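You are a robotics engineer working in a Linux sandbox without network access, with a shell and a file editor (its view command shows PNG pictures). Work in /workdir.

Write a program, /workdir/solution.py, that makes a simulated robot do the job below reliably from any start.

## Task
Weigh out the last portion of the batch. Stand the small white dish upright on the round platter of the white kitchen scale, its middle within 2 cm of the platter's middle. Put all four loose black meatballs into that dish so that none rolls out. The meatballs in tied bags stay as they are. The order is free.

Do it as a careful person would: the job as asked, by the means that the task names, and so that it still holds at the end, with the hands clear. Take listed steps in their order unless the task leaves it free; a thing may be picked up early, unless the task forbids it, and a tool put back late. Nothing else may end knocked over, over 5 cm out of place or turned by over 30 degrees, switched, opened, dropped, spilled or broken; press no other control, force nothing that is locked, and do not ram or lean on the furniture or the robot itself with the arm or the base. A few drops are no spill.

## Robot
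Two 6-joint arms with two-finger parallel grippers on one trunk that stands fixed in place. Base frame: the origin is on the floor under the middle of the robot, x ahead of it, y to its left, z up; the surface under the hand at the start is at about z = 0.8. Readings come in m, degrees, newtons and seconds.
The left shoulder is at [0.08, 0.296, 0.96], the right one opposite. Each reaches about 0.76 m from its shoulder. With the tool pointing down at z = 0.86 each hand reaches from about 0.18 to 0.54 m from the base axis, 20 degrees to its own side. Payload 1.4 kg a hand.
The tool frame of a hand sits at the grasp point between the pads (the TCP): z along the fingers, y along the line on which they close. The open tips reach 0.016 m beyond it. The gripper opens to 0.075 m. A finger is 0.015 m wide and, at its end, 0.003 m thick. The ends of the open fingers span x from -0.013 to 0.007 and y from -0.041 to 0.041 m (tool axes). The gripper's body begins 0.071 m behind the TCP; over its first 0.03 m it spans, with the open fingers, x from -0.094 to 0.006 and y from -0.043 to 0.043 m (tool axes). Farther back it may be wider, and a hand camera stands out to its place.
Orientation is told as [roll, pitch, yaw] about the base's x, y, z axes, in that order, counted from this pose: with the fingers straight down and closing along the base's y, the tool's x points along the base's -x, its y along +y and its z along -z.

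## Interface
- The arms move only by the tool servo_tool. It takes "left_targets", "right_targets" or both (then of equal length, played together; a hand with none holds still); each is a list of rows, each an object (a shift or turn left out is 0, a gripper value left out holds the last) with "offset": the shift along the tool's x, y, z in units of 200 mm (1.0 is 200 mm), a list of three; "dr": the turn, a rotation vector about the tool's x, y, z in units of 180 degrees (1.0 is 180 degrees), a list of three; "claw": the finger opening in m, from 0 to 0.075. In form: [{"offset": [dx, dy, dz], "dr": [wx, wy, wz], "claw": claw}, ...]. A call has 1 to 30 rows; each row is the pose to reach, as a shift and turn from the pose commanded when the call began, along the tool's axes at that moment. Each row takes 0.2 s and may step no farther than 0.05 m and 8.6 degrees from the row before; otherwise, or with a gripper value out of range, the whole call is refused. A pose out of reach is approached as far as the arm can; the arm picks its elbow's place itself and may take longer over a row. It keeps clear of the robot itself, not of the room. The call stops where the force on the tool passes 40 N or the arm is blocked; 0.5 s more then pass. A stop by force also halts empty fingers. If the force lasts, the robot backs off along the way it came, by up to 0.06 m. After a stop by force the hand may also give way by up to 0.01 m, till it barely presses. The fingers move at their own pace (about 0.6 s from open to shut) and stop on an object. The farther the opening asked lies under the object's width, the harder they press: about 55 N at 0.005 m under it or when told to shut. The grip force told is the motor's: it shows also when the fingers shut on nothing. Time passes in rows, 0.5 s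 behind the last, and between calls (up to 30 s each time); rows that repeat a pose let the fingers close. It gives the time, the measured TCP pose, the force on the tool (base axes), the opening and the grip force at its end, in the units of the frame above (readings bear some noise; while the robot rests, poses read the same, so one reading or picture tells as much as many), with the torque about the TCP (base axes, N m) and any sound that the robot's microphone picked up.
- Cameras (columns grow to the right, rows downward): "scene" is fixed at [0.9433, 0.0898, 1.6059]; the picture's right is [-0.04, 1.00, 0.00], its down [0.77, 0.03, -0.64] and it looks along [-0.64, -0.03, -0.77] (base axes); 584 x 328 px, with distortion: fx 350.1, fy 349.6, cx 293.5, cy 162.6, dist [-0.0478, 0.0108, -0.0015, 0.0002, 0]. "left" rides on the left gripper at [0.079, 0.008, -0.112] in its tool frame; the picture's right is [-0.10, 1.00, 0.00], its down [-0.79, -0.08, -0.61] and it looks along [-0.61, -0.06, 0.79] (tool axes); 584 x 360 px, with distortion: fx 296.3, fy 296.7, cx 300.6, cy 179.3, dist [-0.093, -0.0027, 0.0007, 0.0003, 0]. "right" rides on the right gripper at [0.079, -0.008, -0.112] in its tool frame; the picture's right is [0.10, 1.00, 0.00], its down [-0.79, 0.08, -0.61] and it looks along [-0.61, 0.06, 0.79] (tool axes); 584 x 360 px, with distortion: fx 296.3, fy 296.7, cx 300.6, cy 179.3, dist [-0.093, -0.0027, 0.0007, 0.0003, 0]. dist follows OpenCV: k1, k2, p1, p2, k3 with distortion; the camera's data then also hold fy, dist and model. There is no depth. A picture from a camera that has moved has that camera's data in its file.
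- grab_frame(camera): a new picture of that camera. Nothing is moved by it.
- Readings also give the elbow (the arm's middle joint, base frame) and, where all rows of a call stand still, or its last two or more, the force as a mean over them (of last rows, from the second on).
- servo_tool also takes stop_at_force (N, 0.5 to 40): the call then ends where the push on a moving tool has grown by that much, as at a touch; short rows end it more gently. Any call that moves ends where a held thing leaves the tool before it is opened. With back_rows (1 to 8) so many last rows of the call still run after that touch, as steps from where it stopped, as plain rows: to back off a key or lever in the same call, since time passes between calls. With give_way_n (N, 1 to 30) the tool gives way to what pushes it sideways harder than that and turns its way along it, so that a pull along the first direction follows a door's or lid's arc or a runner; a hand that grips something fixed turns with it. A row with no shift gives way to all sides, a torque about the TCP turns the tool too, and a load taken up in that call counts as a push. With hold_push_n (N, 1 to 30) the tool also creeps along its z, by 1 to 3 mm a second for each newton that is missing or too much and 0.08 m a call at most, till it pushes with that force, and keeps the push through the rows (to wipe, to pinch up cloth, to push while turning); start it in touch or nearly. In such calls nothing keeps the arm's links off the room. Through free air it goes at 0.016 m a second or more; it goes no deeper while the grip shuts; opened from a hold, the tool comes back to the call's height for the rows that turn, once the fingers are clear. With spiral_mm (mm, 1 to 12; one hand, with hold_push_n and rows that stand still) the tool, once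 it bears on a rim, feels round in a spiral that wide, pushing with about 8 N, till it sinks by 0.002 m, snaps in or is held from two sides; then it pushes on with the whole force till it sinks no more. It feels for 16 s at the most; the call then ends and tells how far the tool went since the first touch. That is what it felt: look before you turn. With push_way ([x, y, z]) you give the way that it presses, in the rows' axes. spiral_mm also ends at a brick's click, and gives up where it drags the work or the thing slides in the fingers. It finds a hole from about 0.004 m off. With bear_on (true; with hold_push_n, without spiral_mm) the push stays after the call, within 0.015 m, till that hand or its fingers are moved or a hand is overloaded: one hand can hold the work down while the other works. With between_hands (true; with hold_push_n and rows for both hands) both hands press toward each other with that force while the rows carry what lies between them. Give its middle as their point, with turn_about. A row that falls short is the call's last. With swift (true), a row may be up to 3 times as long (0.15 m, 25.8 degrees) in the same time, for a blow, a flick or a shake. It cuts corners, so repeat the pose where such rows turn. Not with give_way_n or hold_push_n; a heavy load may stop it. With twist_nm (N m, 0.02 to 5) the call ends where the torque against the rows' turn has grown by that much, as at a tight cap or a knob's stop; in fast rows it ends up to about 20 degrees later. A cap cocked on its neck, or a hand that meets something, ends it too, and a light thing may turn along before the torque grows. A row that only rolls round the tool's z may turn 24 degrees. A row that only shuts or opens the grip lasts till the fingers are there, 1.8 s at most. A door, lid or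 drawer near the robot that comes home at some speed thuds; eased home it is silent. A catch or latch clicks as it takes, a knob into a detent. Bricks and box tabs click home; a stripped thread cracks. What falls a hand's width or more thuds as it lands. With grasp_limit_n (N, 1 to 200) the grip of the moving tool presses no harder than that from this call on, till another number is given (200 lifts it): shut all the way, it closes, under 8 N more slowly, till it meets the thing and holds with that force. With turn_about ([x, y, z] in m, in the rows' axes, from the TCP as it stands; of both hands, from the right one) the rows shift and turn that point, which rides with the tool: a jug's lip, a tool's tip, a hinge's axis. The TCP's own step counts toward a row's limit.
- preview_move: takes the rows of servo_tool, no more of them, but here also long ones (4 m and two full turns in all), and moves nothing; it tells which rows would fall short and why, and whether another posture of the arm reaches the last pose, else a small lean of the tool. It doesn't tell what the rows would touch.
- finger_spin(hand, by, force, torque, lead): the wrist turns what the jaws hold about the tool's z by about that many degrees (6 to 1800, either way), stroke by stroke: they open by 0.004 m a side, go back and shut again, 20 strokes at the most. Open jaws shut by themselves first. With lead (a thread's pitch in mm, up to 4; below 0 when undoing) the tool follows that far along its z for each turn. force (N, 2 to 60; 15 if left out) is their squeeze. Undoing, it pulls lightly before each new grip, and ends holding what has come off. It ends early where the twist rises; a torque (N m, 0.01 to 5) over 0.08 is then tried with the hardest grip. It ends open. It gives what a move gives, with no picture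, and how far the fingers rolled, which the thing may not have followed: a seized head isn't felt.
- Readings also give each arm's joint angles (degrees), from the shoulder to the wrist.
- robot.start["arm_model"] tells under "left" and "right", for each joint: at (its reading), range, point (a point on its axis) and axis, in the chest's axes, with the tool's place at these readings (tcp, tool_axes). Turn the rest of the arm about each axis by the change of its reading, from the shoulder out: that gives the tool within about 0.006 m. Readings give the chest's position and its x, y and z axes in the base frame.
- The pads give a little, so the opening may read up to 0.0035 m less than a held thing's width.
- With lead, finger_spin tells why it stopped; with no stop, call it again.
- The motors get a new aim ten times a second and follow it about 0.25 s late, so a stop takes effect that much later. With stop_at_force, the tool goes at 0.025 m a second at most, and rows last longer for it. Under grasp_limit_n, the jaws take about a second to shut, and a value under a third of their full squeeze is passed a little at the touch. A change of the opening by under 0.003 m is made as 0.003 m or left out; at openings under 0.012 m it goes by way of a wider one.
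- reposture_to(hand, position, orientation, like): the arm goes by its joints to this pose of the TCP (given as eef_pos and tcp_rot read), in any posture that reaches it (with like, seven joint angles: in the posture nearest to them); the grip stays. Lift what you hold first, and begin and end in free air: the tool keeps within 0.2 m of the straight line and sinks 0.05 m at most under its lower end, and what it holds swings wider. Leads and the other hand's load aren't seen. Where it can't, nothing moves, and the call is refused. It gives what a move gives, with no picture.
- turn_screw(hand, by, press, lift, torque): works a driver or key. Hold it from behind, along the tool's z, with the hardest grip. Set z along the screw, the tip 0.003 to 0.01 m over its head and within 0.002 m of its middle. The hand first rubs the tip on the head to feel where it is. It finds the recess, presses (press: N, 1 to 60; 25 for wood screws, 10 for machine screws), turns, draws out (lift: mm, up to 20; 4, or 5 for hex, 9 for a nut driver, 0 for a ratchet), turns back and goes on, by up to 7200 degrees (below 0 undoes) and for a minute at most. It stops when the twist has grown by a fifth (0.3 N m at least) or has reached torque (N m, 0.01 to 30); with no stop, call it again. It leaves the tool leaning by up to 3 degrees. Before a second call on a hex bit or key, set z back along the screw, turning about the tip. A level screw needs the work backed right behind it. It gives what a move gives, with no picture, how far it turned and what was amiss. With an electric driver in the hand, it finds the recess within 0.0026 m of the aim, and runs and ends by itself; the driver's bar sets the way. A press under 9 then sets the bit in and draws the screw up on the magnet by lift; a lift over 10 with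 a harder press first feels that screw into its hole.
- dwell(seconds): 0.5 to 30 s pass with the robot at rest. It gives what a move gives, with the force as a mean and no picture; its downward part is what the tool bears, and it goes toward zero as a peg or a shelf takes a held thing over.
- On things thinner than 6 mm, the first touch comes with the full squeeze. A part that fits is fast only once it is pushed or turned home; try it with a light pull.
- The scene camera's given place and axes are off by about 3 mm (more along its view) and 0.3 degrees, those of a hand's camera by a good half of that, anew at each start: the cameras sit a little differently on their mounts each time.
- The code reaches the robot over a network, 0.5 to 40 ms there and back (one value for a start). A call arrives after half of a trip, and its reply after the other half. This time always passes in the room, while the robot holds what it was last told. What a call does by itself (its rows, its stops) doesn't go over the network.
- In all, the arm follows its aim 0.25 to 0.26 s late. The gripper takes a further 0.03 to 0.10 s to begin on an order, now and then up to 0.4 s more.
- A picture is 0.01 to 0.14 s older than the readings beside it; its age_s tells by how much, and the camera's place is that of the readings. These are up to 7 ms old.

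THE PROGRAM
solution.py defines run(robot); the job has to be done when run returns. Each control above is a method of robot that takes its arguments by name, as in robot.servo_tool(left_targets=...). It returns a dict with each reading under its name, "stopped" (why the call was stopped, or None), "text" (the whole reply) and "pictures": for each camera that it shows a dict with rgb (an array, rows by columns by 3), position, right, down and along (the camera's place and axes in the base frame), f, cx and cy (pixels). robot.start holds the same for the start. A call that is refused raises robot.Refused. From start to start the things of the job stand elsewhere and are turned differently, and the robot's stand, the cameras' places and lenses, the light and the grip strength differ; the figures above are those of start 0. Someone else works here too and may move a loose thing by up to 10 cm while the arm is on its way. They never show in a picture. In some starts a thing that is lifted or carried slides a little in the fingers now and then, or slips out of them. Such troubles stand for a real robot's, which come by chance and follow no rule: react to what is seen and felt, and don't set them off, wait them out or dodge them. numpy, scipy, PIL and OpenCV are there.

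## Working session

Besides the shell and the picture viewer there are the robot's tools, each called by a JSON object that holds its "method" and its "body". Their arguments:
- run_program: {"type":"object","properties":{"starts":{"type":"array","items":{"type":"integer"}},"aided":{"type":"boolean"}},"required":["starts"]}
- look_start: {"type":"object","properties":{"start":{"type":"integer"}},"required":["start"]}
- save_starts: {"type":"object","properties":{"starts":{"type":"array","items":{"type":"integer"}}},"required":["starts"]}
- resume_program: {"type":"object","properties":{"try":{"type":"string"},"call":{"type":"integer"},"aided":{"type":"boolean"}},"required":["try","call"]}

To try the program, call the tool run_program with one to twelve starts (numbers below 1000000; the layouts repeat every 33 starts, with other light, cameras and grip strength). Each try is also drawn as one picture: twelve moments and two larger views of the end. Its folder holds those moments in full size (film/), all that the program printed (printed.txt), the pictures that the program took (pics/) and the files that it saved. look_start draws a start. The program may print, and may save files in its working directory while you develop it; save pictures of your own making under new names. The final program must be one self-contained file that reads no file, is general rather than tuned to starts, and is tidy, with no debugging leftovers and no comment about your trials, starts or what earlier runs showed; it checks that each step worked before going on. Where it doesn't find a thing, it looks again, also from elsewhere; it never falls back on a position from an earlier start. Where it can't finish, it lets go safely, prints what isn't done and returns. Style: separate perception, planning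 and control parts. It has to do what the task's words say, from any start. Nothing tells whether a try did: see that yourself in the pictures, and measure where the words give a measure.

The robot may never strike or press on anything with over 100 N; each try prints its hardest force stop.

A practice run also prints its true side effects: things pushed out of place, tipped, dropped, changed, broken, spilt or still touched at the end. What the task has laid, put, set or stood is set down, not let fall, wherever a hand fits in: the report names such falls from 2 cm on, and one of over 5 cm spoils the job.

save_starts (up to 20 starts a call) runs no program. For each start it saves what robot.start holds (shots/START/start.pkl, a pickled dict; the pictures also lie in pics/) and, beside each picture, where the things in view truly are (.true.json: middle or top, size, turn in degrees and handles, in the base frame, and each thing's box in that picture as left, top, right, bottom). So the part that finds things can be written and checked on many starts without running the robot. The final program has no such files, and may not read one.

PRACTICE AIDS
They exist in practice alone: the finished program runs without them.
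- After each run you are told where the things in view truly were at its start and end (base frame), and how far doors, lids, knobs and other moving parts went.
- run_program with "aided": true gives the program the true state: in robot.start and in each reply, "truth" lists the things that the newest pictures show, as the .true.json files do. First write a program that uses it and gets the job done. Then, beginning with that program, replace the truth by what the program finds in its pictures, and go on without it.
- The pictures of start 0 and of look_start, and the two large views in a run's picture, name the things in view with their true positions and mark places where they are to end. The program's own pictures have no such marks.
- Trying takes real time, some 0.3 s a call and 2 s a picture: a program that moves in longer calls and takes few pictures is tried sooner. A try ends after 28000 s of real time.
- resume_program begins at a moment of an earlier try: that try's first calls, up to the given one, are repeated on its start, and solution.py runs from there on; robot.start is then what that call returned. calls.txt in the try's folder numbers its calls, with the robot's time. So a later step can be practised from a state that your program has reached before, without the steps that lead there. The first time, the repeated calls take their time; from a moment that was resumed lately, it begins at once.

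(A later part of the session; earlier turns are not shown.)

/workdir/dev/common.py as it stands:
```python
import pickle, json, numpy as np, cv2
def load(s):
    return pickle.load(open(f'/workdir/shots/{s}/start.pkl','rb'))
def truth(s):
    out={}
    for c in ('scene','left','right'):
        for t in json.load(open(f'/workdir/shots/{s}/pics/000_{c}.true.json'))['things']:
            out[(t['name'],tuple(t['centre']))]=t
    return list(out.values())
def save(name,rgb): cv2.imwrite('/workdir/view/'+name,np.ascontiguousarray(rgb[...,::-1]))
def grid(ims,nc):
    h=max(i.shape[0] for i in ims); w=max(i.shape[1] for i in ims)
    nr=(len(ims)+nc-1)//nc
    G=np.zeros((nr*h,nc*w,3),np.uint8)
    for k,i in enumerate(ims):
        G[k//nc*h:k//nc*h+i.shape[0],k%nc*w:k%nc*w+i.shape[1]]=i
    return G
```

View /workdir/view/scene0.png

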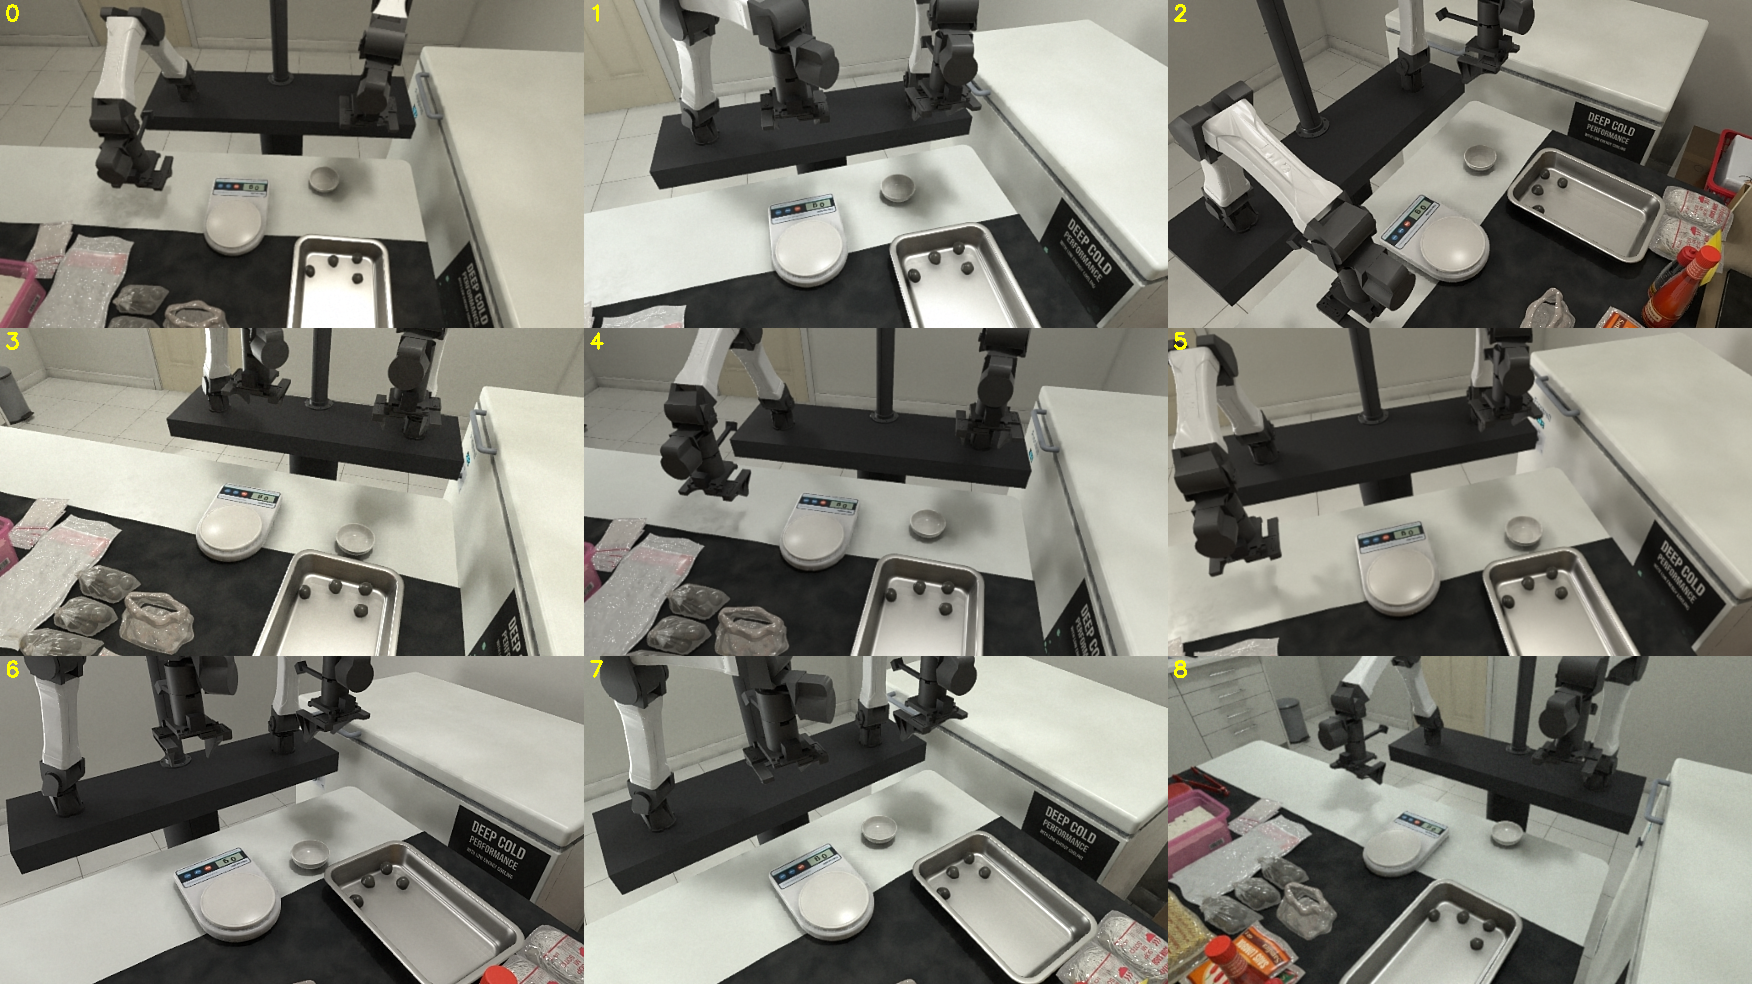

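View /workdir/view/scene9.png

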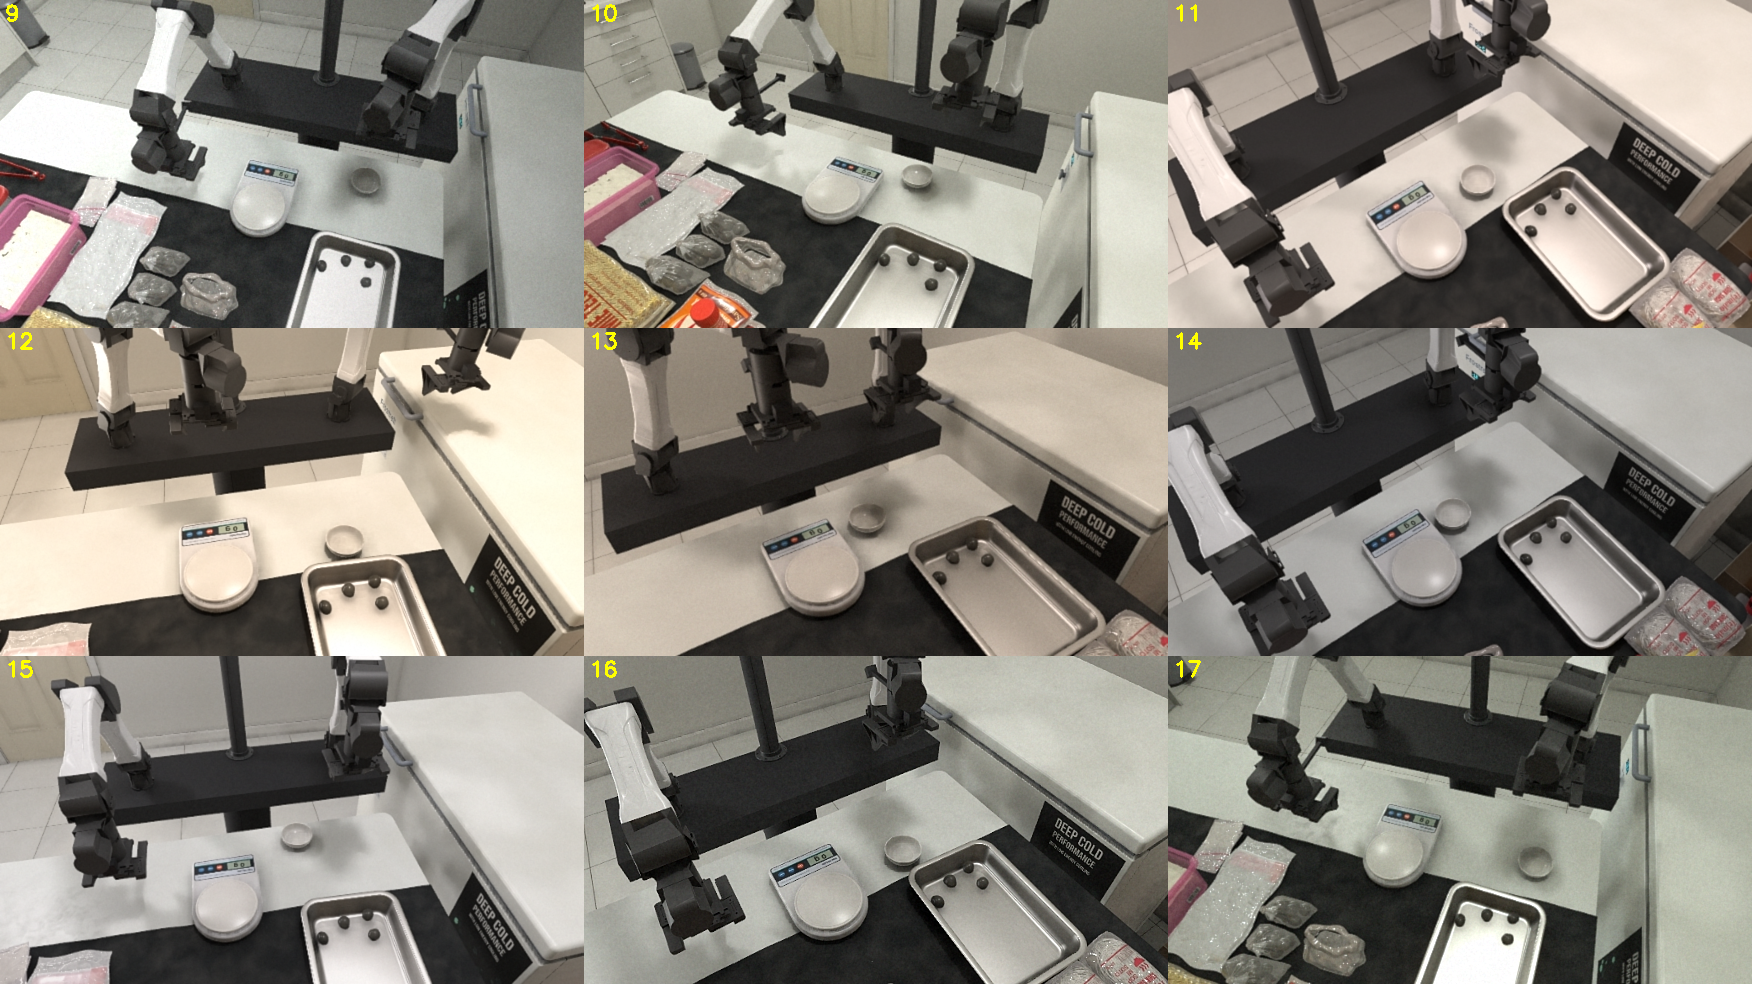

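View /workdir/view/scene18.png

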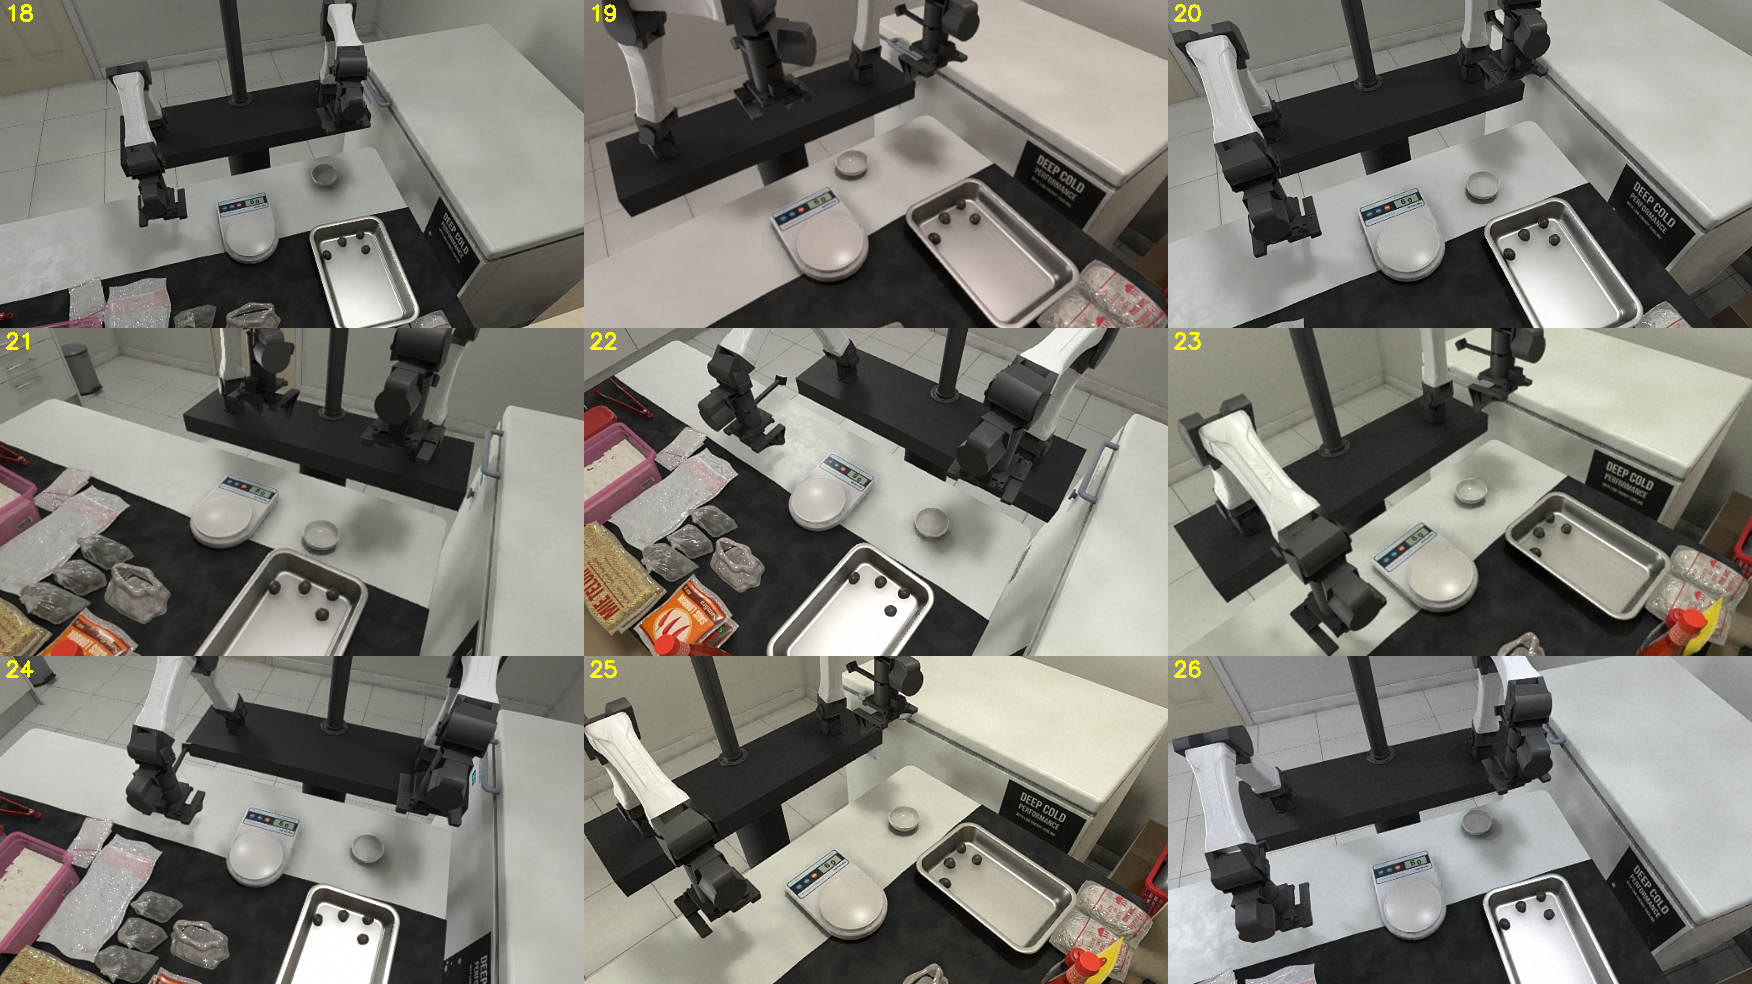

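```bash
cd /workdir/dev; python3 -c "
from common import *
seen=set()
for s in range(33):
    for t in truth(s):
        if t['name'] in('steel tray','freezer lid') : print(s,{k:v for k,v in t.items() if k!='box'})
ims=[]
for s in (1,6,12,3):
  ims.append(cv2.resize(load(s)['pictures']['left']['rgb'],None,fx=1.5,fy=1.5,interpolation=cv2.INTER_CUBIC))
save('left.png',grid(ims,2))
"
```

```text
1 {'name': 'steel tray', 'centre': [0.659, 0.18, 0.825], 'size': [0.22, 0.325, 0.048], 'yaw': -93.0, 'tilt': 0, 'foot_top_z': [0.8, 0.849]}
6 {'name': 'steel tray', 'centre': [0.709, 0.18, 0.825], 'size': [0.22, 0.325, 0.048], 'yaw': -93.0, 'tilt': 0, 'foot_top_z': [0.8, 0.849]}
7 {'name': 'steel tray', 'centre': [0.659, 0.18, 0.825], 'size': [0.22, 0.325, 0.048], 'yaw': -93.0, 'tilt': 0, 'foot_top_z': [0.8, 0.849]}
12 {'name': 'freezer lid', 'centre': [0.318, 0.79, 0.908], 'handles': [[0.08, 0.454, 0.911]], 'moves': 'turns', 'axis': [-1.0, 0.0, 0.0], 'pivot': [0.7, 1.095, 0.888], 'now': -0.0, 'shut_open': [0.0, 85.0]}
13 {'name': 'steel tray', 'centre': [0.659, 0.18, 0.825], 'size': [0.22, 0.325, 0.048], 'yaw': -93.0, 'tilt': 0, 'foot_top_z': [0.8, 0.849]}
19 {'name': 'steel tray', 'centre': [0.709, 0.18, 0.825], 'size': [0.22, 0.325, 0.048], 'yaw': -93.0, 'tilt': 0, 'foot_top_z': [0.8, 0.849]}
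21 {'name': 'steel tray', 'centre': [0.659, 0.18, 0.825], 'size': [0.22, 0.325, 0.048], 'yaw': -93.0, 'tilt': 0, 'foot_top_z': [0.8, 0.849]}
27 {'name': 'steel tray', 'centre': [0.659, 0.18, 0.825], 'size': [0.22, 0.325, 0.048], 'yaw': -93.0, 'tilt': 0, 'foot_top_z': [0.8, 0.849]}
```

View /workdir/view/left.png

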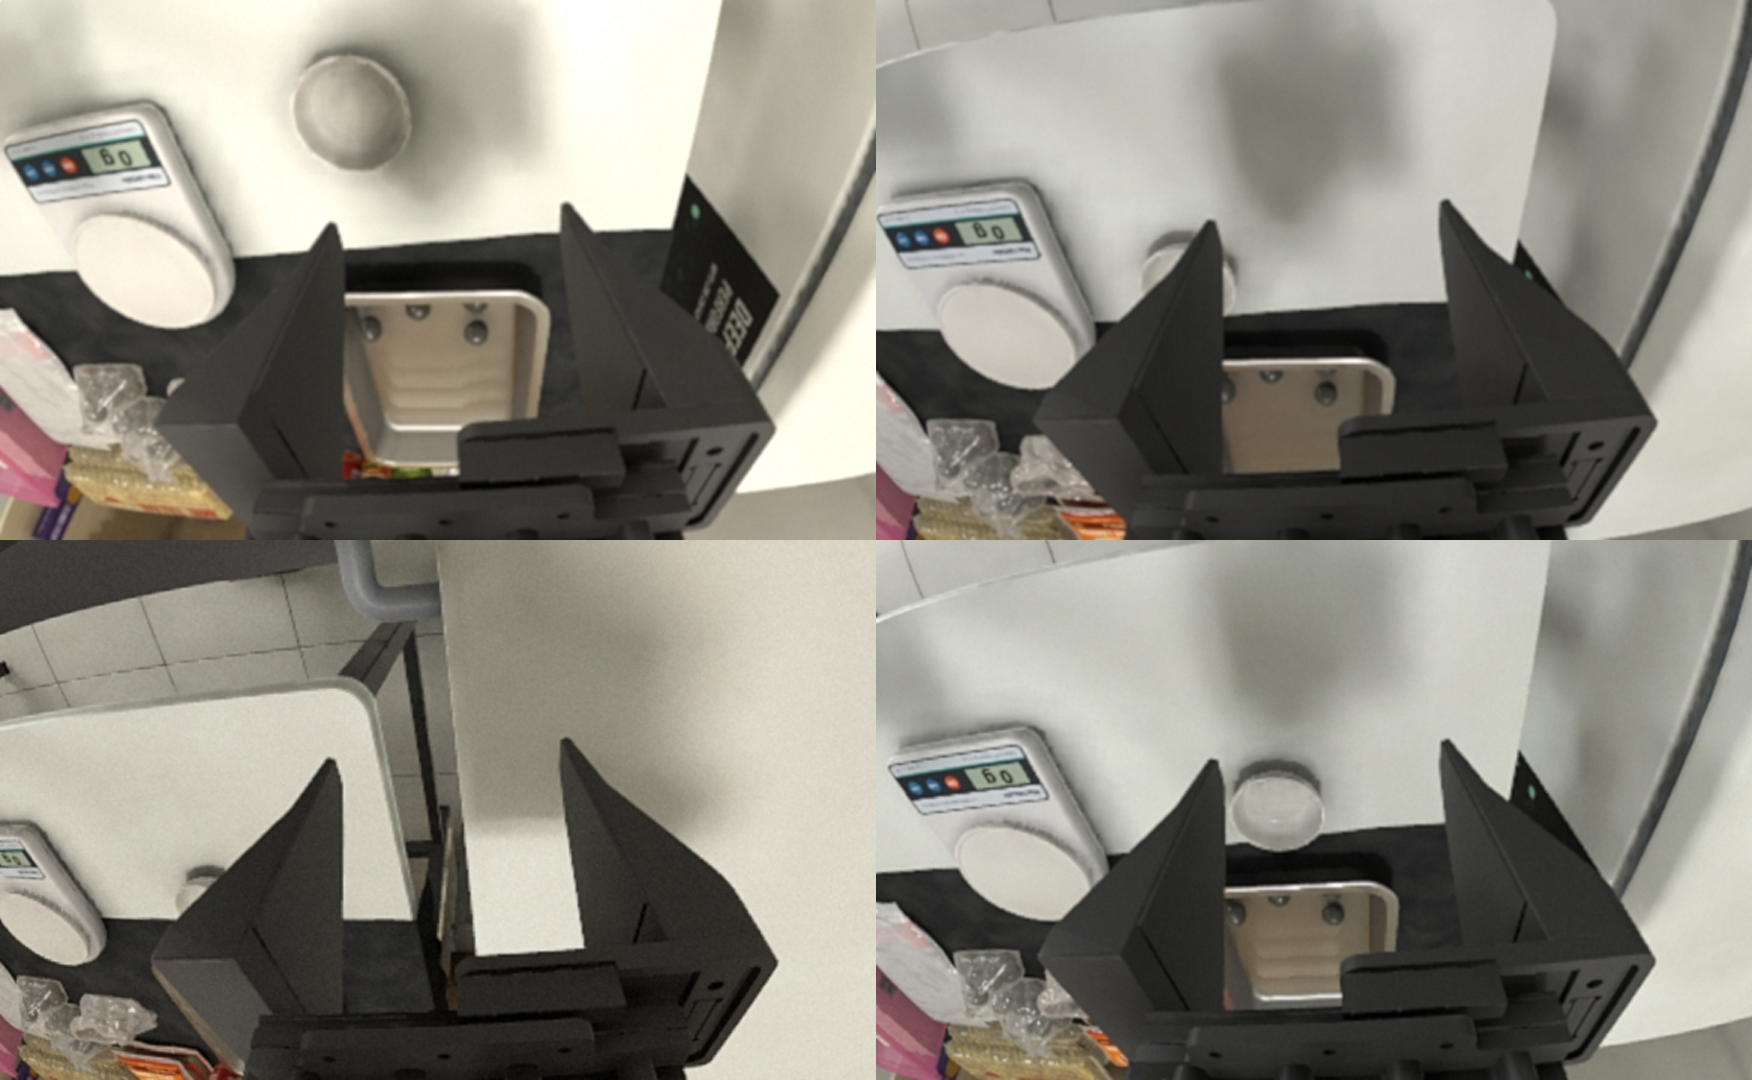

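```bash
cd /workdir/dev; cat > kin.py <<'E'
import numpy as np, cv2, time
from scipy.spatial.transform import Rotation as Rot
DOWN = np.diag([-1.0, 1.0, -1.0])
def rv(v): return cv2.Rodrigues(np.asarray(v, float))[0]
def logr(R): return Rot.from_matrix(R).as_rotvec()
def Rz(a): return rv([0, 0, np.radians(a)])
def Ry(a): return rv([0, np.radians(a), 0])
def Rx(a): return rv([np.radians(a), 0, 0])
def pose_of(r, hand):
    return np.array(r[hand + '_eef_pos'], float), Rot.from_euler('xyz', r[hand + '_tcp_rot'], degrees=True).as_matrix() @ DOWN
def tool_R(az, pitch, roll=0.0):
    return Rz(az) @ Ry(-pitch) @ DOWN @ Rz(roll)
class Kin:
    def __init__(s, start, hand):
        m = start['arm_model'][hand]
        use = [i for i, a in enumerate(m['axis']) if np.linalg.norm(a) > .5]
        s.use = use
        C = np.array(start['chest axes'], float).T; c = np.array(start['chest position'])
        s.at = np.array(m['at'])[use]; s.range = np.array(m['range'])[use]
        s.pt = np.array(m['point'])[use] @ C.T + c
        s.ax = np.array(m['axis'])[use] @ C.T; s.ax /= np.linalg.norm(s.ax, axis=1)[:, None]
        s.p0 = C @ np.array(m['tcp']) + c
        s.R0 = Rot.from_matrix(C @ np.array(m['tool_axes']).T).as_matrix()
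    def fk(s, q):
        R = np.eye(3); t = np.zeros(3); A = []; P = []
        for a, p, d in zip(s.ax, s.pt, np.radians(q - s.at)):
            A.append(R @ a); P.append(R @ p + t)
            r = rv(a * d); t = t + R @ (p - r @ p); R = R @ r
        p = R @ s.p0 + t; A = np.array(A)
        return p, R @ s.R0, np.vstack([np.cross(A, p - np.array(P)).T, A.T]), np.array(P)
    def ik(s, p, R, q=None):
        q = np.array([0, 50, 70, 40, 90, 0.]) if q is None else q.copy()
        for _ in range(60):
            pp, RR, J, _ = s.fk(q)
            e = np.r_[p - pp, 0.2 * cv2.Rodrigues(R @ RR.T)[0].ravel()]
            if np.linalg.norm(e) < 2e-4: return q, True
            J = J * np.array([1, 1, 1, .2, .2, .2])[:, None]
            d = np.degrees(J.T @ np.linalg.solve(J @ J.T + 1e-5 * np.eye(6), e))
            q = np.clip(q + d * min(1, 15 / abs(d).max()), s.range[:, 0], s.range[:, 1]); q[2] = max(q[2], 15)
        return q, False
E
python3 -c "
from common import *; from kin import *
np.set_printoptions(precision=3,suppress=True,linewidth=150)
d=load(0);K=Kin(d,'left')
for s in (1,12,13,19):
    e=load(s); q=np.array(e['left_joint angles'])[K.use]; p,R,_,_=K.fk(q); p2,R2=pose_of(e,'left'); print(p-p2,np.degrees(logr(R@R2.T)))
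for P in [(0.546,0.17,.816),(0.575,.115,.816),(0.539,.229,.816),(.588,.226,.816),(.646,.17,.816),(.675,.115,.816),(.639,.229,.816),(.688,.226,.816),(.675,.115,.89),(.465,-.08,.86),(.515,-.08,.86),(.565,-.08,.86),(.565,-.08,.92)]:
    az=np.degrees(np.arctan2(P[1]-.3,P[0]-.06)); out=[]
    for roll in (0,30,60,90):
      for th in range(0,60):
        q,ok=K.ik(np.array(P),tool_R(az,th,roll))
        if ok and q[2]>30: out.append((roll,th)); break
    print(P,round(az),out)
"
```

```text
[-0.  0.  0.] [ 0.028 -0.003  0.003]
[-0.  0.  0.] [ 0.095 -0.083  0.006]
[ 0. -0.  0.] [-0.057 -0.05   0.003]
[-0.  0.  0.] [-0.011  0.011  0.003]
(0.546, 0.17, 0.816) -15 [(0, 7), (30, 5), (60, 2), (90, 0)]
(0.575, 0.115, 0.816) -20 [(0, 17), (30, 16), (60, 12), (90, 7)]
(0.539, 0.229, 0.816) -8 [(0, 2), (30, 1), (60, 0), (90, 0)]
(0.588, 0.226, 0.816) -8 [(0, 14), (30, 12), (60, 9), (90, 4)]
(0.646, 0.17, 0.816) -13 [(0, 29), (30, 28), (60, 25), (90, 19)]
(0.675, 0.115, 0.816) -17 [(0, 39), (30, 38), (60, 35), (90, 30)]
(0.639, 0.229, 0.816) -7 [(0, 25), (30, 24), (60, 20), (90, 15)]
(0.688, 0.226, 0.816) -7 [(0, 37), (30, 36), (60, 32), (90, 27)]
(0.675, 0.115, 0.89) -17 [(0, 43), (30, 42), (60, 38), (90, 33)]
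(0.465, -0.08, 0.86) -43 [(0, 21), (30, 20), (60, 16), (90, 11)]
(0.515, -0.08, 0.86) -40 [(0, 30), (30, 28), (60, 25), (90, 20)]
(0.565, -0.08, 0.86) -37 [(0, 39), (30, 38), (60, 34), (90, 29)]
(0.565, -0.08, 0.92) -37 [(0, 43), (30, 42), (60, 38), (90, 33)]
```

```bash
cd /workdir/dev; cat > mot.py <<'E'
import pickle
np.set_printoptions(precision=4,suppress=True,linewidth=170)
LOG=[]
class Hand:
    def __init__(s, robot, hand):
        s.robot, s.hand = robot, hand
        s.kin = Kin(robot.start, hand); s.take(robot.start); s.cp, s.cR = s.p.copy(), s.R.copy()
    def take(s, r):
        s.r = r; s.p, s.R = pose_of(r, s.hand); s.q = np.array(r[s.hand + '_joint angles'])[s.kin.use]
        s.F = np.array(r[s.hand + '_contact_force']); s.open = r[s.hand + '_opening']; s.grip = r[s.hand + '_grip_force']
    def cmd(s, p, R, claw=None, step=0.025, hold=1, **kw):
        d = s.cR.T @ (np.asarray(p) - s.cp); w = logr(s.cR.T @ R)
        n = int(max(1, np.ceil(np.linalg.norm(d) / step), np.ceil(np.degrees(np.linalg.norm(w)) / 7)))
        assert n + hold <= 30
        rows = [{'offset': list(d * min(1, (i + 1) / n) / .2), 'dr': list(w * min(1, (i + 1) / n) / np.pi)} for i in range(n + hold)]
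        if claw is not None: rows[0]['claw'] = claw
        t = time.time()
        r = s.robot.servo_tool(**{s.hand + '_targets': rows}, **kw); s.take(r); s.cp, s.cR = np.array(p, float), R
        print(s.hand, 'cmd', s.cp, 'err mm', np.round((s.p - s.cp) * 1e3, 1), 'deg', np.round(np.degrees(logr(s.R @ R.T)), 1), 'F', s.F, 'open', s.open, s.grip, 'q', s.q, 't', r['time'], r['stopped'], list(r.get('pictures', {})), round(time.time() - t, 1))
        return r
    def snap(s, cam, tag):
        r = s.robot.grab_frame(camera=cam); LOG.append((tag, cam, r)); return r
def dump(): pickle.dump(LOG, open('log.pkl', 'wb'))
E
cat > e1.py <<'E'
def run(robot):
    L = Hand(robot, 'left'); Rr = Hand(robot, 'right')
    try:
        r = L.cmd([.36, .15, .93], tool_R(-20, 0)); print(r['text']); print(r.keys())
        r = L.snap('left', 'dish_top'); print(r['text']); print(r.keys())
        L.cmd([.33, .16, .88], tool_R(-20, 15)); L.snap('left', 'dish2')
        L.cmd([.30, .17, .84], tool_R(-20, 45)); L.snap('left', 'dish3'); L.snap('scene', 'dish3')
        L.cmd([.40, .15, .95], tool_R(-10, 25)); L.snap('left', 'mid')
        L.cmd([.60, .17, .93], tool_R(-13, 25)); L.snap('left', 'tray1'); L.snap('scene', 'tray1')
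        L.cmd([.596, .17, .88], tool_R(-13, 22)); L.snap('left', 'tray2')
        L.cmd([.596, .17, .93], tool_R(-13, 22, 90)); L.snap('left', 'tray3')
        L.cmd([.596, .17, .93], tool_R(-13, 22, 0))
        L.cmd([.515, -.08, .93], tool_R(-40, 36)); L.snap('left', 'scale1')
        L.cmd([.515, -.08, .89], tool_R(-40, 33)); L.snap('left', 'scale2');  L.snap('scene', 'scale2')
        L.cmd([.40, .05, .97], tool_R(0, 0))
        Rr.cmd([.40, -.3, 1.0], tool_R(0, 0))
        Rr.cmd([.38, -.15, 0.97], tool_R(90, 50)); Rr.snap('right', 'side1'); Rr.snap('scene', 'side1')
        L.cmd([.40, .05, .97], tool_R(70, 0)); Rr.snap('right', 'side2')
        L.cmd([.40, .05, .97], tool_R(70, 0), claw=0.03, hold=4); L.snap('left', 'c30')
        L.cmd([.40, .05, .97], tool_R(70, 0), claw=0.0, hold=4); L.snap('left', 'c0')
    finally: dump()
E
cat kin.py mot.py e1.py > ../solution.py
```

```text
(no output)
```

{"method": "run_program", "body": {"starts": [0], "aided": true}}

```text
start 0: the program ran to its end; ended at 35 s after 33 calls; force stops 0; side effects: none; picture: runs/003_start0/film.png
truly, at the start (base frame, m): dip dish middle [0.359, 0.149, 0.815], turned -91.0 degrees; scale platter middle [0.515, -0.08, 0.834], turned -90.0 degrees; black meatball middle [0.596, 0.17, 0.814], turned -14.0 degrees; black meatball middle [0.625, 0.115, 0.814], turned -173.0 degrees; black meatball middle [0.589, 0.229, 0.814], turned 145.0 degrees; black meatball middle [0.638, 0.226, 0.815], turned -56.0 degrees; light key middle [0.399, -0.136, 0.828], slid to -0.0 (shut 0.0, open 0.001); tare key middle [0.399, -0.114, 0.828], slid to -0.0 (shut 0.0, open 0.001); power key middle [0.399, -0.092, 0.828], slid to -0.0 (shut 0.0, open 0.001); kitchen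 scale middle [0.48, -0.08, 0.816], turned -90.0 degrees; zip bag of flour middle [0.593, -0.53, 0.828], turned -76.0 degrees; zip bag of flour middle [0.601, -0.536, 0.82], turned -83.0 degrees; tied meatball bag middle [0.712, -0.267, 0.839], turned -90.0 degrees; zip bag of flour middle [0.609, -0.542, 0.812], turned -93.0 degrees; zip bag of flour middle [0.617, -0.546, 0.804], turned -86.0 degrees; pack of plastic bags middle [0.719, -0.413, 0.811], turned -92.0 degrees
truly, at the end (base frame, m): dip dish middle [0.359, 0.149, 0.815], turned -91.0 degrees; scale platter middle [0.515, -0.08, 0.834], turned -90.0 degrees; black meatball middle [0.596, 0.17, 0.814], turned -14.0 degrees; black meatball middle [0.625, 0.115, 0.814], turned -173.0 degrees; black meatball middle [0.589, 0.229, 0.814], turned 145.0 degrees; black meatball middle [0.638, 0.226, 0.815], turned -56.0 degrees; light key middle [0.399, -0.136, 0.828], slid to -0.0 (shut 0.0, open 0.001); tare key middle [0.399, -0.114, 0.828], slid to -0.0 (shut 0.0, open 0.001); power key middle [0.399, -0.092, 0.828], slid to -0.0 (shut 0.0, open 0.001); kitchen scale middle [0.48, -0.08, 0.816], turned -90.0 degrees; steel tray middle [0.709, 0.18, 0.825], turned -93.0 degrees; tied meatball bag middle [0.712, -0.267, 0.839], turned -90.0 degrees; open plastic bag middle [0.753, -0.13, 0.833]; tied meatball bag middle [0.784, -0.266, 0.835], turned -93.0 degrees
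truly, parts that move: light key slides from 0 (shut) to 1 (open) mm: -0 at the start, -0 to -0 on the way, -0 at the end; tare key slides from 0 (shut) to 1 (open) mm: -0 at the start, -0 to -0 on the way, -0 at the end; power key slides from 0 (shut) to 1 (open) mm: -0 at the start, -0 to -0 on the way, -0 at the end
)
left cmd [0.33 0.16 0.88] err mm [-0.6 -1.2 -1.4] deg [-0.   0.4 -0.2] F [ 3.4 -1.6  0.7] open 0.075 0.0 q [ 27.5   7.5 119.5  38.5  91.7   7.2] t 3.4 None [] 1.2
left cmd [0.3  0.17 0.84] err mm [ 2.8 -1.4  2.8] deg [ 0.6  2.1 -0.2] F [ 1.7 -1.4  2. ] open 0.075 0.0 q [ 31.6 -13.6 158.9  -7.5  97.6   8.5] t 4.9 None [] 1.9
left cmd [0.4  0.15 0.95] err mm [ 4.7 -1.  -0.1] deg [ 0.7  1.3 -0.2] F [-4.1  1.7 -1.7] open 0.075 0.1 q [24.8 11.4 99.3 46.5 96.2 13.2] t 7.0 None [] 1.6
left cmd [0.6  0.17 0.93] err mm [-7.6 -3.   0.4] deg [0.5 1.1 0.3] F [-5.5  0.1  0. ] open 0.075 0.1 q [14.2 63.8 18.7 73.7 90.8  1.3] t 9.4 None [] 2.1
left cmd [0.596 0.17  0.88 ] err mm [-10.6  -2.6 -10.4] deg [0.8 2.  0.2] F [ 8.7 -2.3  1.3] open 0.075 0.2 q [14.3 60.9 37.9 61.4 90.9  1.3] t 10.8 None [] 1.9
left cmd [0.596 0.17  0.93 ] err mm [ -7.3  -0.7 -13.8] deg [0.7 2.4 0.6] F [ 6.3 -0.7  0.3] open 0.075 0.0 q [ 19.2  47.9  54.5  58.3  92.4 -83.6] t 14.2 None [] 4.2
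left cmd [0.596 0.17  0.93 ] err mm [-8.9 -3.1 -3.6] deg [ 11.8  -1.6 -29.1] F [ 1.3 -0.2  0.3] open 0.075 0.1 q [ 16.9  64.5  18.3  76.4  91.7 -27.8] t 16.6 None [] 2.9
left cmd [ 0.515 -0.08   0.93 ] err mm [-118.5   75.5  -58.2] deg [ 12.1  -0.4 -28.9] F [ 3.5 -3.3 -0.6] open 0.075 0.1 q [ 42.5  27.9  96.3  29.   84.2 -27.3] t 19.5 None [] 2.5
left cmd [ 0.515 -0.08   0.89 ] err mm [-114.8   75.9  -38. ] deg [ 10.3  -2.1 -28.9] F [-3.8  3.4  5. ] open 0.075 0.1 q [ 42.4  30.3  97.3  26.   84.7 -27.6] t 20.7 None [] 1.8
left cmd [0.4  0.05 0.97] err mm [-47.5 101.2 -30.7] deg [ 11.5   0.  -29.6] F [-4.2  2.4 -2.9] open 0.075 0.0 q [ 32.1  25.5  83.8  74.1 100.9   2.7] t 23.1 None [] 2.4
right cmd [ 0.4 -0.3  1. ] err mm [ 0.4 -1.   0.7] deg [ 0.2 -0.6  0.1] F [-4.2 -0.5 -1.8] open 0.075 0.0 q [-0.2 25.4 68.6 85.4 89.8 -0.3] t 24.9 None [] 1.4
right cmd [ 0.38 -0.15  0.97] err mm [ 1.5 -2.1  3.8] deg [-0.3 -0.6 -0.5] F [-0.9  0.4  1.1] open 0.075 0.1 q [  8.8   8.4 103.   57.2  41.2 -75.8] t 28.6 None [] 3.1
left cmd [0.4  0.05 0.97] err mm [-45.4 101.  -27.5] deg [ 11.5  -0.6 -29.7] F [ 2.6 -3.1  0.6] open 0.075 0.0 q [ 25.6  18.5  90.6  72.5 101.3  66. ] t 31.4 None [] 2.3
left cmd [0.4  0.05 0.97] err mm [-45.2 100.5 -27.5] deg [ 11.6  -0.6 -29.2] F [ 2.2 -1.2  0.4] open 0.03 0.0 q [ 25.7  18.5  90.6  72.5 101.4  66.7] t 33.6 None [] 1.6
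left cmd [0.4  0.05 0.97] err mm [-45.2 100.7 -27.6] deg [ 11.6  -0.6 -29.2] F [ 1.8 -2.   0.6] open 0.0 41.8 q [ 25.7  18.5  90.7  72.5 101.4  66.6] t 35.4 None [] 1.3
```

```bash
cd /workdir/runs/003_start0; ls . pics film; head -c 3500 printed.txt; echo; cut -c1-260 calls.txt | sed -n 10,20p
```

```text
.:
calls.txt
film
film.png
log.pkl
pics
printed.txt
solution.py

film:
00_0s.png
01_5s.png
02_5s.png
03_9s.png
04_17s.png
05_21s.png
06_21s.png
07_29s.png
08_29s.png
09_35s.png
10_35s.png
11_35s.png

pics:
000_left.json
000_left.png
000_right.json
000_right.png
000_scene.json
000_scene.png
002_left.json
002_left.png
004_left.json
004_left.png
006_left.json
006_left.png
007_scene.json
007_scene.png
009_left.json
009_left.png
011_left.json
011_left.png
012_scene.json
012_scene.png
014_left.json
014_left.png
016_left.json
016_left.png
020_left.json
020_left.png
022_left.json
022_left.png
023_scene.json
023_scene.png
028_right.json
028_right.png
029_scene.json
029_scene.png
031_right.json
031_right.png
033_left.json
033_left.png
036_left.json
036_left.png
left cmd [0.36 0.15 0.93] err mm [-3.7  1.7  0.5] deg [-0.1  0.5  0.3] F [-3.8  2.6 -1.6] open 0.075 0.1 q [25.6 23.7 87.1 69.5 89.7  6. ] t 2.0 None [] 1.8
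time: 2.0
left_eef_pos: [0.3563, 0.1517, 0.9305]
left_tcp_rot: [-0.3, 0.4, -19.7]
left_contact_force: [-3.8, 2.6, -1.6]
left_wrist_torque: [0.04, 0.02, 0.06]
left_opening: 0.075
left_grip_force: 0.1
left_joint angles: [25.6, 23.7, 0.0, 87.1, 69.5, 89.7, 6.0]
left_elbow: [0.174, 0.2451, 1.2018]
right_eef_pos: [0.3992, -0.3015, 0.8849]
right_tcp_rot: [0.2, -0.6, 0.0]
right_contact_force: [-0.1, -1.2, 1.3]
right_wrist_torque: [0.01, 0.0, -0.01]
right_opening: 0.075
right_grip_force: 0.0
right_joint angles: [-0.3, 26.7, 0.0, 93.3, 59.4, 89.8, -0.3]
right_elbow: [0.198, -0.301, 1.1961]
left joints allow a turn about the tool's z of: [130.0, -110.0]
chest position: [-0.0001, -0.0, 0.9602]
chest axes: [[1.0, 0.0, 0.0], [0.0, 1.0, 0.0], [0.0, 0.0, 1.0]]
dict_keys(['stopped', 'text', 'time', 'left_eef_pos', 'left_tcp_rot', 'left_contact_force', 'left_wrist_torque', 'left_opening', 'left_grip_force', 'left_joint angles', 'left_elbow', 'right_eef_pos', 'right_tcp_rot', 'right_contact_force', 'right_wrist_torque', 'right_opening', 'right_grip_force', 'right_joint angles', 'right_elbow', "left joints allow a turn about the tool's z of", 'chest position', 'chest axes', 'truth', 'pictures'])
taken
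dict_keys(['stopped', 'text', 'taken', 'truth', 'pictures'])
left cmd [0.33 0.16 0.88] err mm [-0.6 -1.2 -1.4] deg [-0.   0.4 -0.2] F [ 3.4 -1.6  0.7] open 0.075 0.0 q [ 27.5   7.5 119.5  38.5  91.7   7.2] t 3.4 None [] 1.2
left cmd [0.3  0.17 0.84] err mm [ 2.8 -1.4  2.8] deg [ 0.6  2.1 -0.2] F [ 1.7 -1.4  2. ] open 0.075 0.0 q [ 31.6 -13.6 158.9  -7.5  97.6   8.5] t 4.9 None [] 1.9
left cmd [0.4  0.15 0.95] err mm [ 4.7 -1.  -0.1] deg [ 0.7  1.3 -0.2] F [-4.1  1.7 -1.7] open 0.075 0.1 q [24.8 11.4 99.3 46.5 96.2 13.2] t 7.0 None [] 1.6
left cmd [0.6  0.17 0.93] err mm [-7.6 -3.   0.4] deg [0.5 1.1 0.3] F [-5.5  0.1  0. ] open 0.075 0.1 q [14.2 63.8 18.7 73.7 90.8  1.3] t 9.4 None [] 2.1
left cmd [0.596 0.17  0.88 ] err mm [-10.6  -2.6 -10.4] deg [0.8 2.  0.2] F [ 8.7 -2.3  1.3] open 0.075 0.2 q [14.3 60.9 37.9 61.4 90.9  1.3] t 10.8 None [] 1.9
left cmd [0.596 0.17  0.93 ] err mm [ -7.3  -0.7 -13.8] deg [0.7 2.4 0.6] F [ 6.3 -0.7  0.3] open 0.075 0.0 q [ 19.2  47.9  54.5  58.3  92.4 -83.6] t 14.2 None [] 4.2
left cmd [0.596 0.17  0.93 ] err mm [-8.9 -3.1 -3.6] deg [ 11.8  -1.6 -29.1] F [ 1.3 -0.2  0.3] open 0.075 0.1 q [ 16.9  64.5  18.3  76.4  91.7 -27.8] t 16.6 None [] 2.9
left cmd [ 0.515 -0.08   0.93 ] err mm [-118.5   75.5  -58.2] deg [ 12.1  -0.4 -28.9] F [ 3.5 -3.3 -0.6] open 0.075 0.1 q [ 42.5  27.9  96.3  29.   84.2 -27.3] t 19.5 None [] 2.5
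left cmd [ 0.515 -0.08   0.89 ] err mm [-114.8   75.9  -38. ] deg [ 10.3  -2.1 -28.9] F [-3.8  3.4  5. ] open 0.075 0.1 q [ 42.4  30.3  97.3  26.   84.7 -27.6] t 20.7 None [] 1.8
left cmd [0.4  0.05 0.97] err mm [-47.5 101.2 -30.7] deg [ 11.5   0.  -29.6] F [-4.2  2.4 -2.9] open 0.075 0.0 q [ 32.1  25.5  83.8  74.1 100.9   2.7] t 23.1 None [] 2.4
right cmd [ 0.4 -0.3  1. ] err mm [ 0.4 -1.   0.7] deg [ 0.2 -0.6  0.1] F [-4.2 -0.5 -1.8] open 0.075 0.0 q [-0.2 25.4 68.6 85.4 89.8 -0.3] t 24.9 None [] 1.4
right cmd [ 0.38 -0.15  0.97] err mm [ 1.5 -2.1  3.8] deg [-0.3 -0.6 -0.5] F [-0.9  0.4  1.1] open 0.075 0.1 q [  8.8   8.4 103.   57.2  41.2 -75.8] t 28.6 None [] 3.1
left cmd [0.4  0.05 0.97] err mm [-45.4 101.  -27.5] deg [ 11.5  -0.6 -29.7] F [ 2.6 -3.1 
10 9.4 s servo_tool
11 9.4 s grab_frame
12 9.4 s grab_frame
13 10.8 s servo_tool
14 10.8 s grab_frame
15 14.2 s servo_tool
16 14.2 s grab_frame
17 16.6 s servo_tool
18 19.5 s servo_tool
19 19.6 s grab_frame
20 20.7 s servo_tool
```

View /workdir/runs/003_start0/film.png

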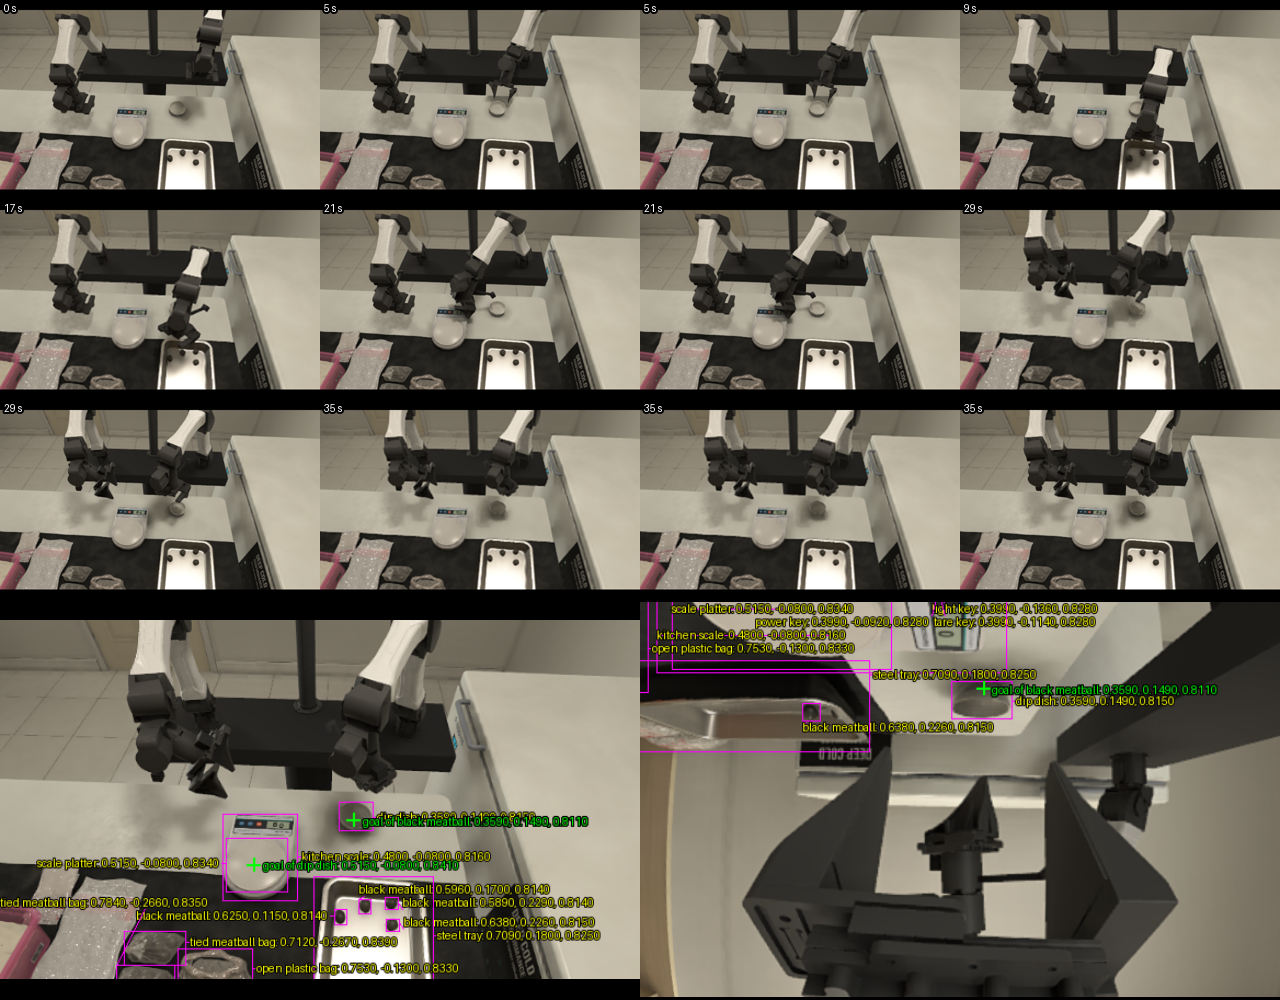

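```bash
cd /workdir/dev; python3 -c "
from common import *
L=pickle.load(open('../runs/003_start0/log.pkl','rb'))
ims=[]
for tag,cam,r in L:
    if tag in('c30','scale1') or cam=='scene': continue
    im=r['pictures'][cam]['rgb'].copy(); cv2.putText(im,tag,(5,20),0,0.7,(255,255,0),2); ims.append(im)
save('a.png',grid(ims,3))
print(L[0][2]['truth'][:1] if isinstance(L[0][2]['truth'],list) else L[0][2]['truth'].keys())
"
```

```text
[{'name': 'dip dish', 'centre': [0.359, 0.149, 0.815], 'size': [0.085, 0.083, 0.03], 'yaw': -91.0, 'tilt': 0, 'foot_top_z': [0.8, 0.83]}]
```

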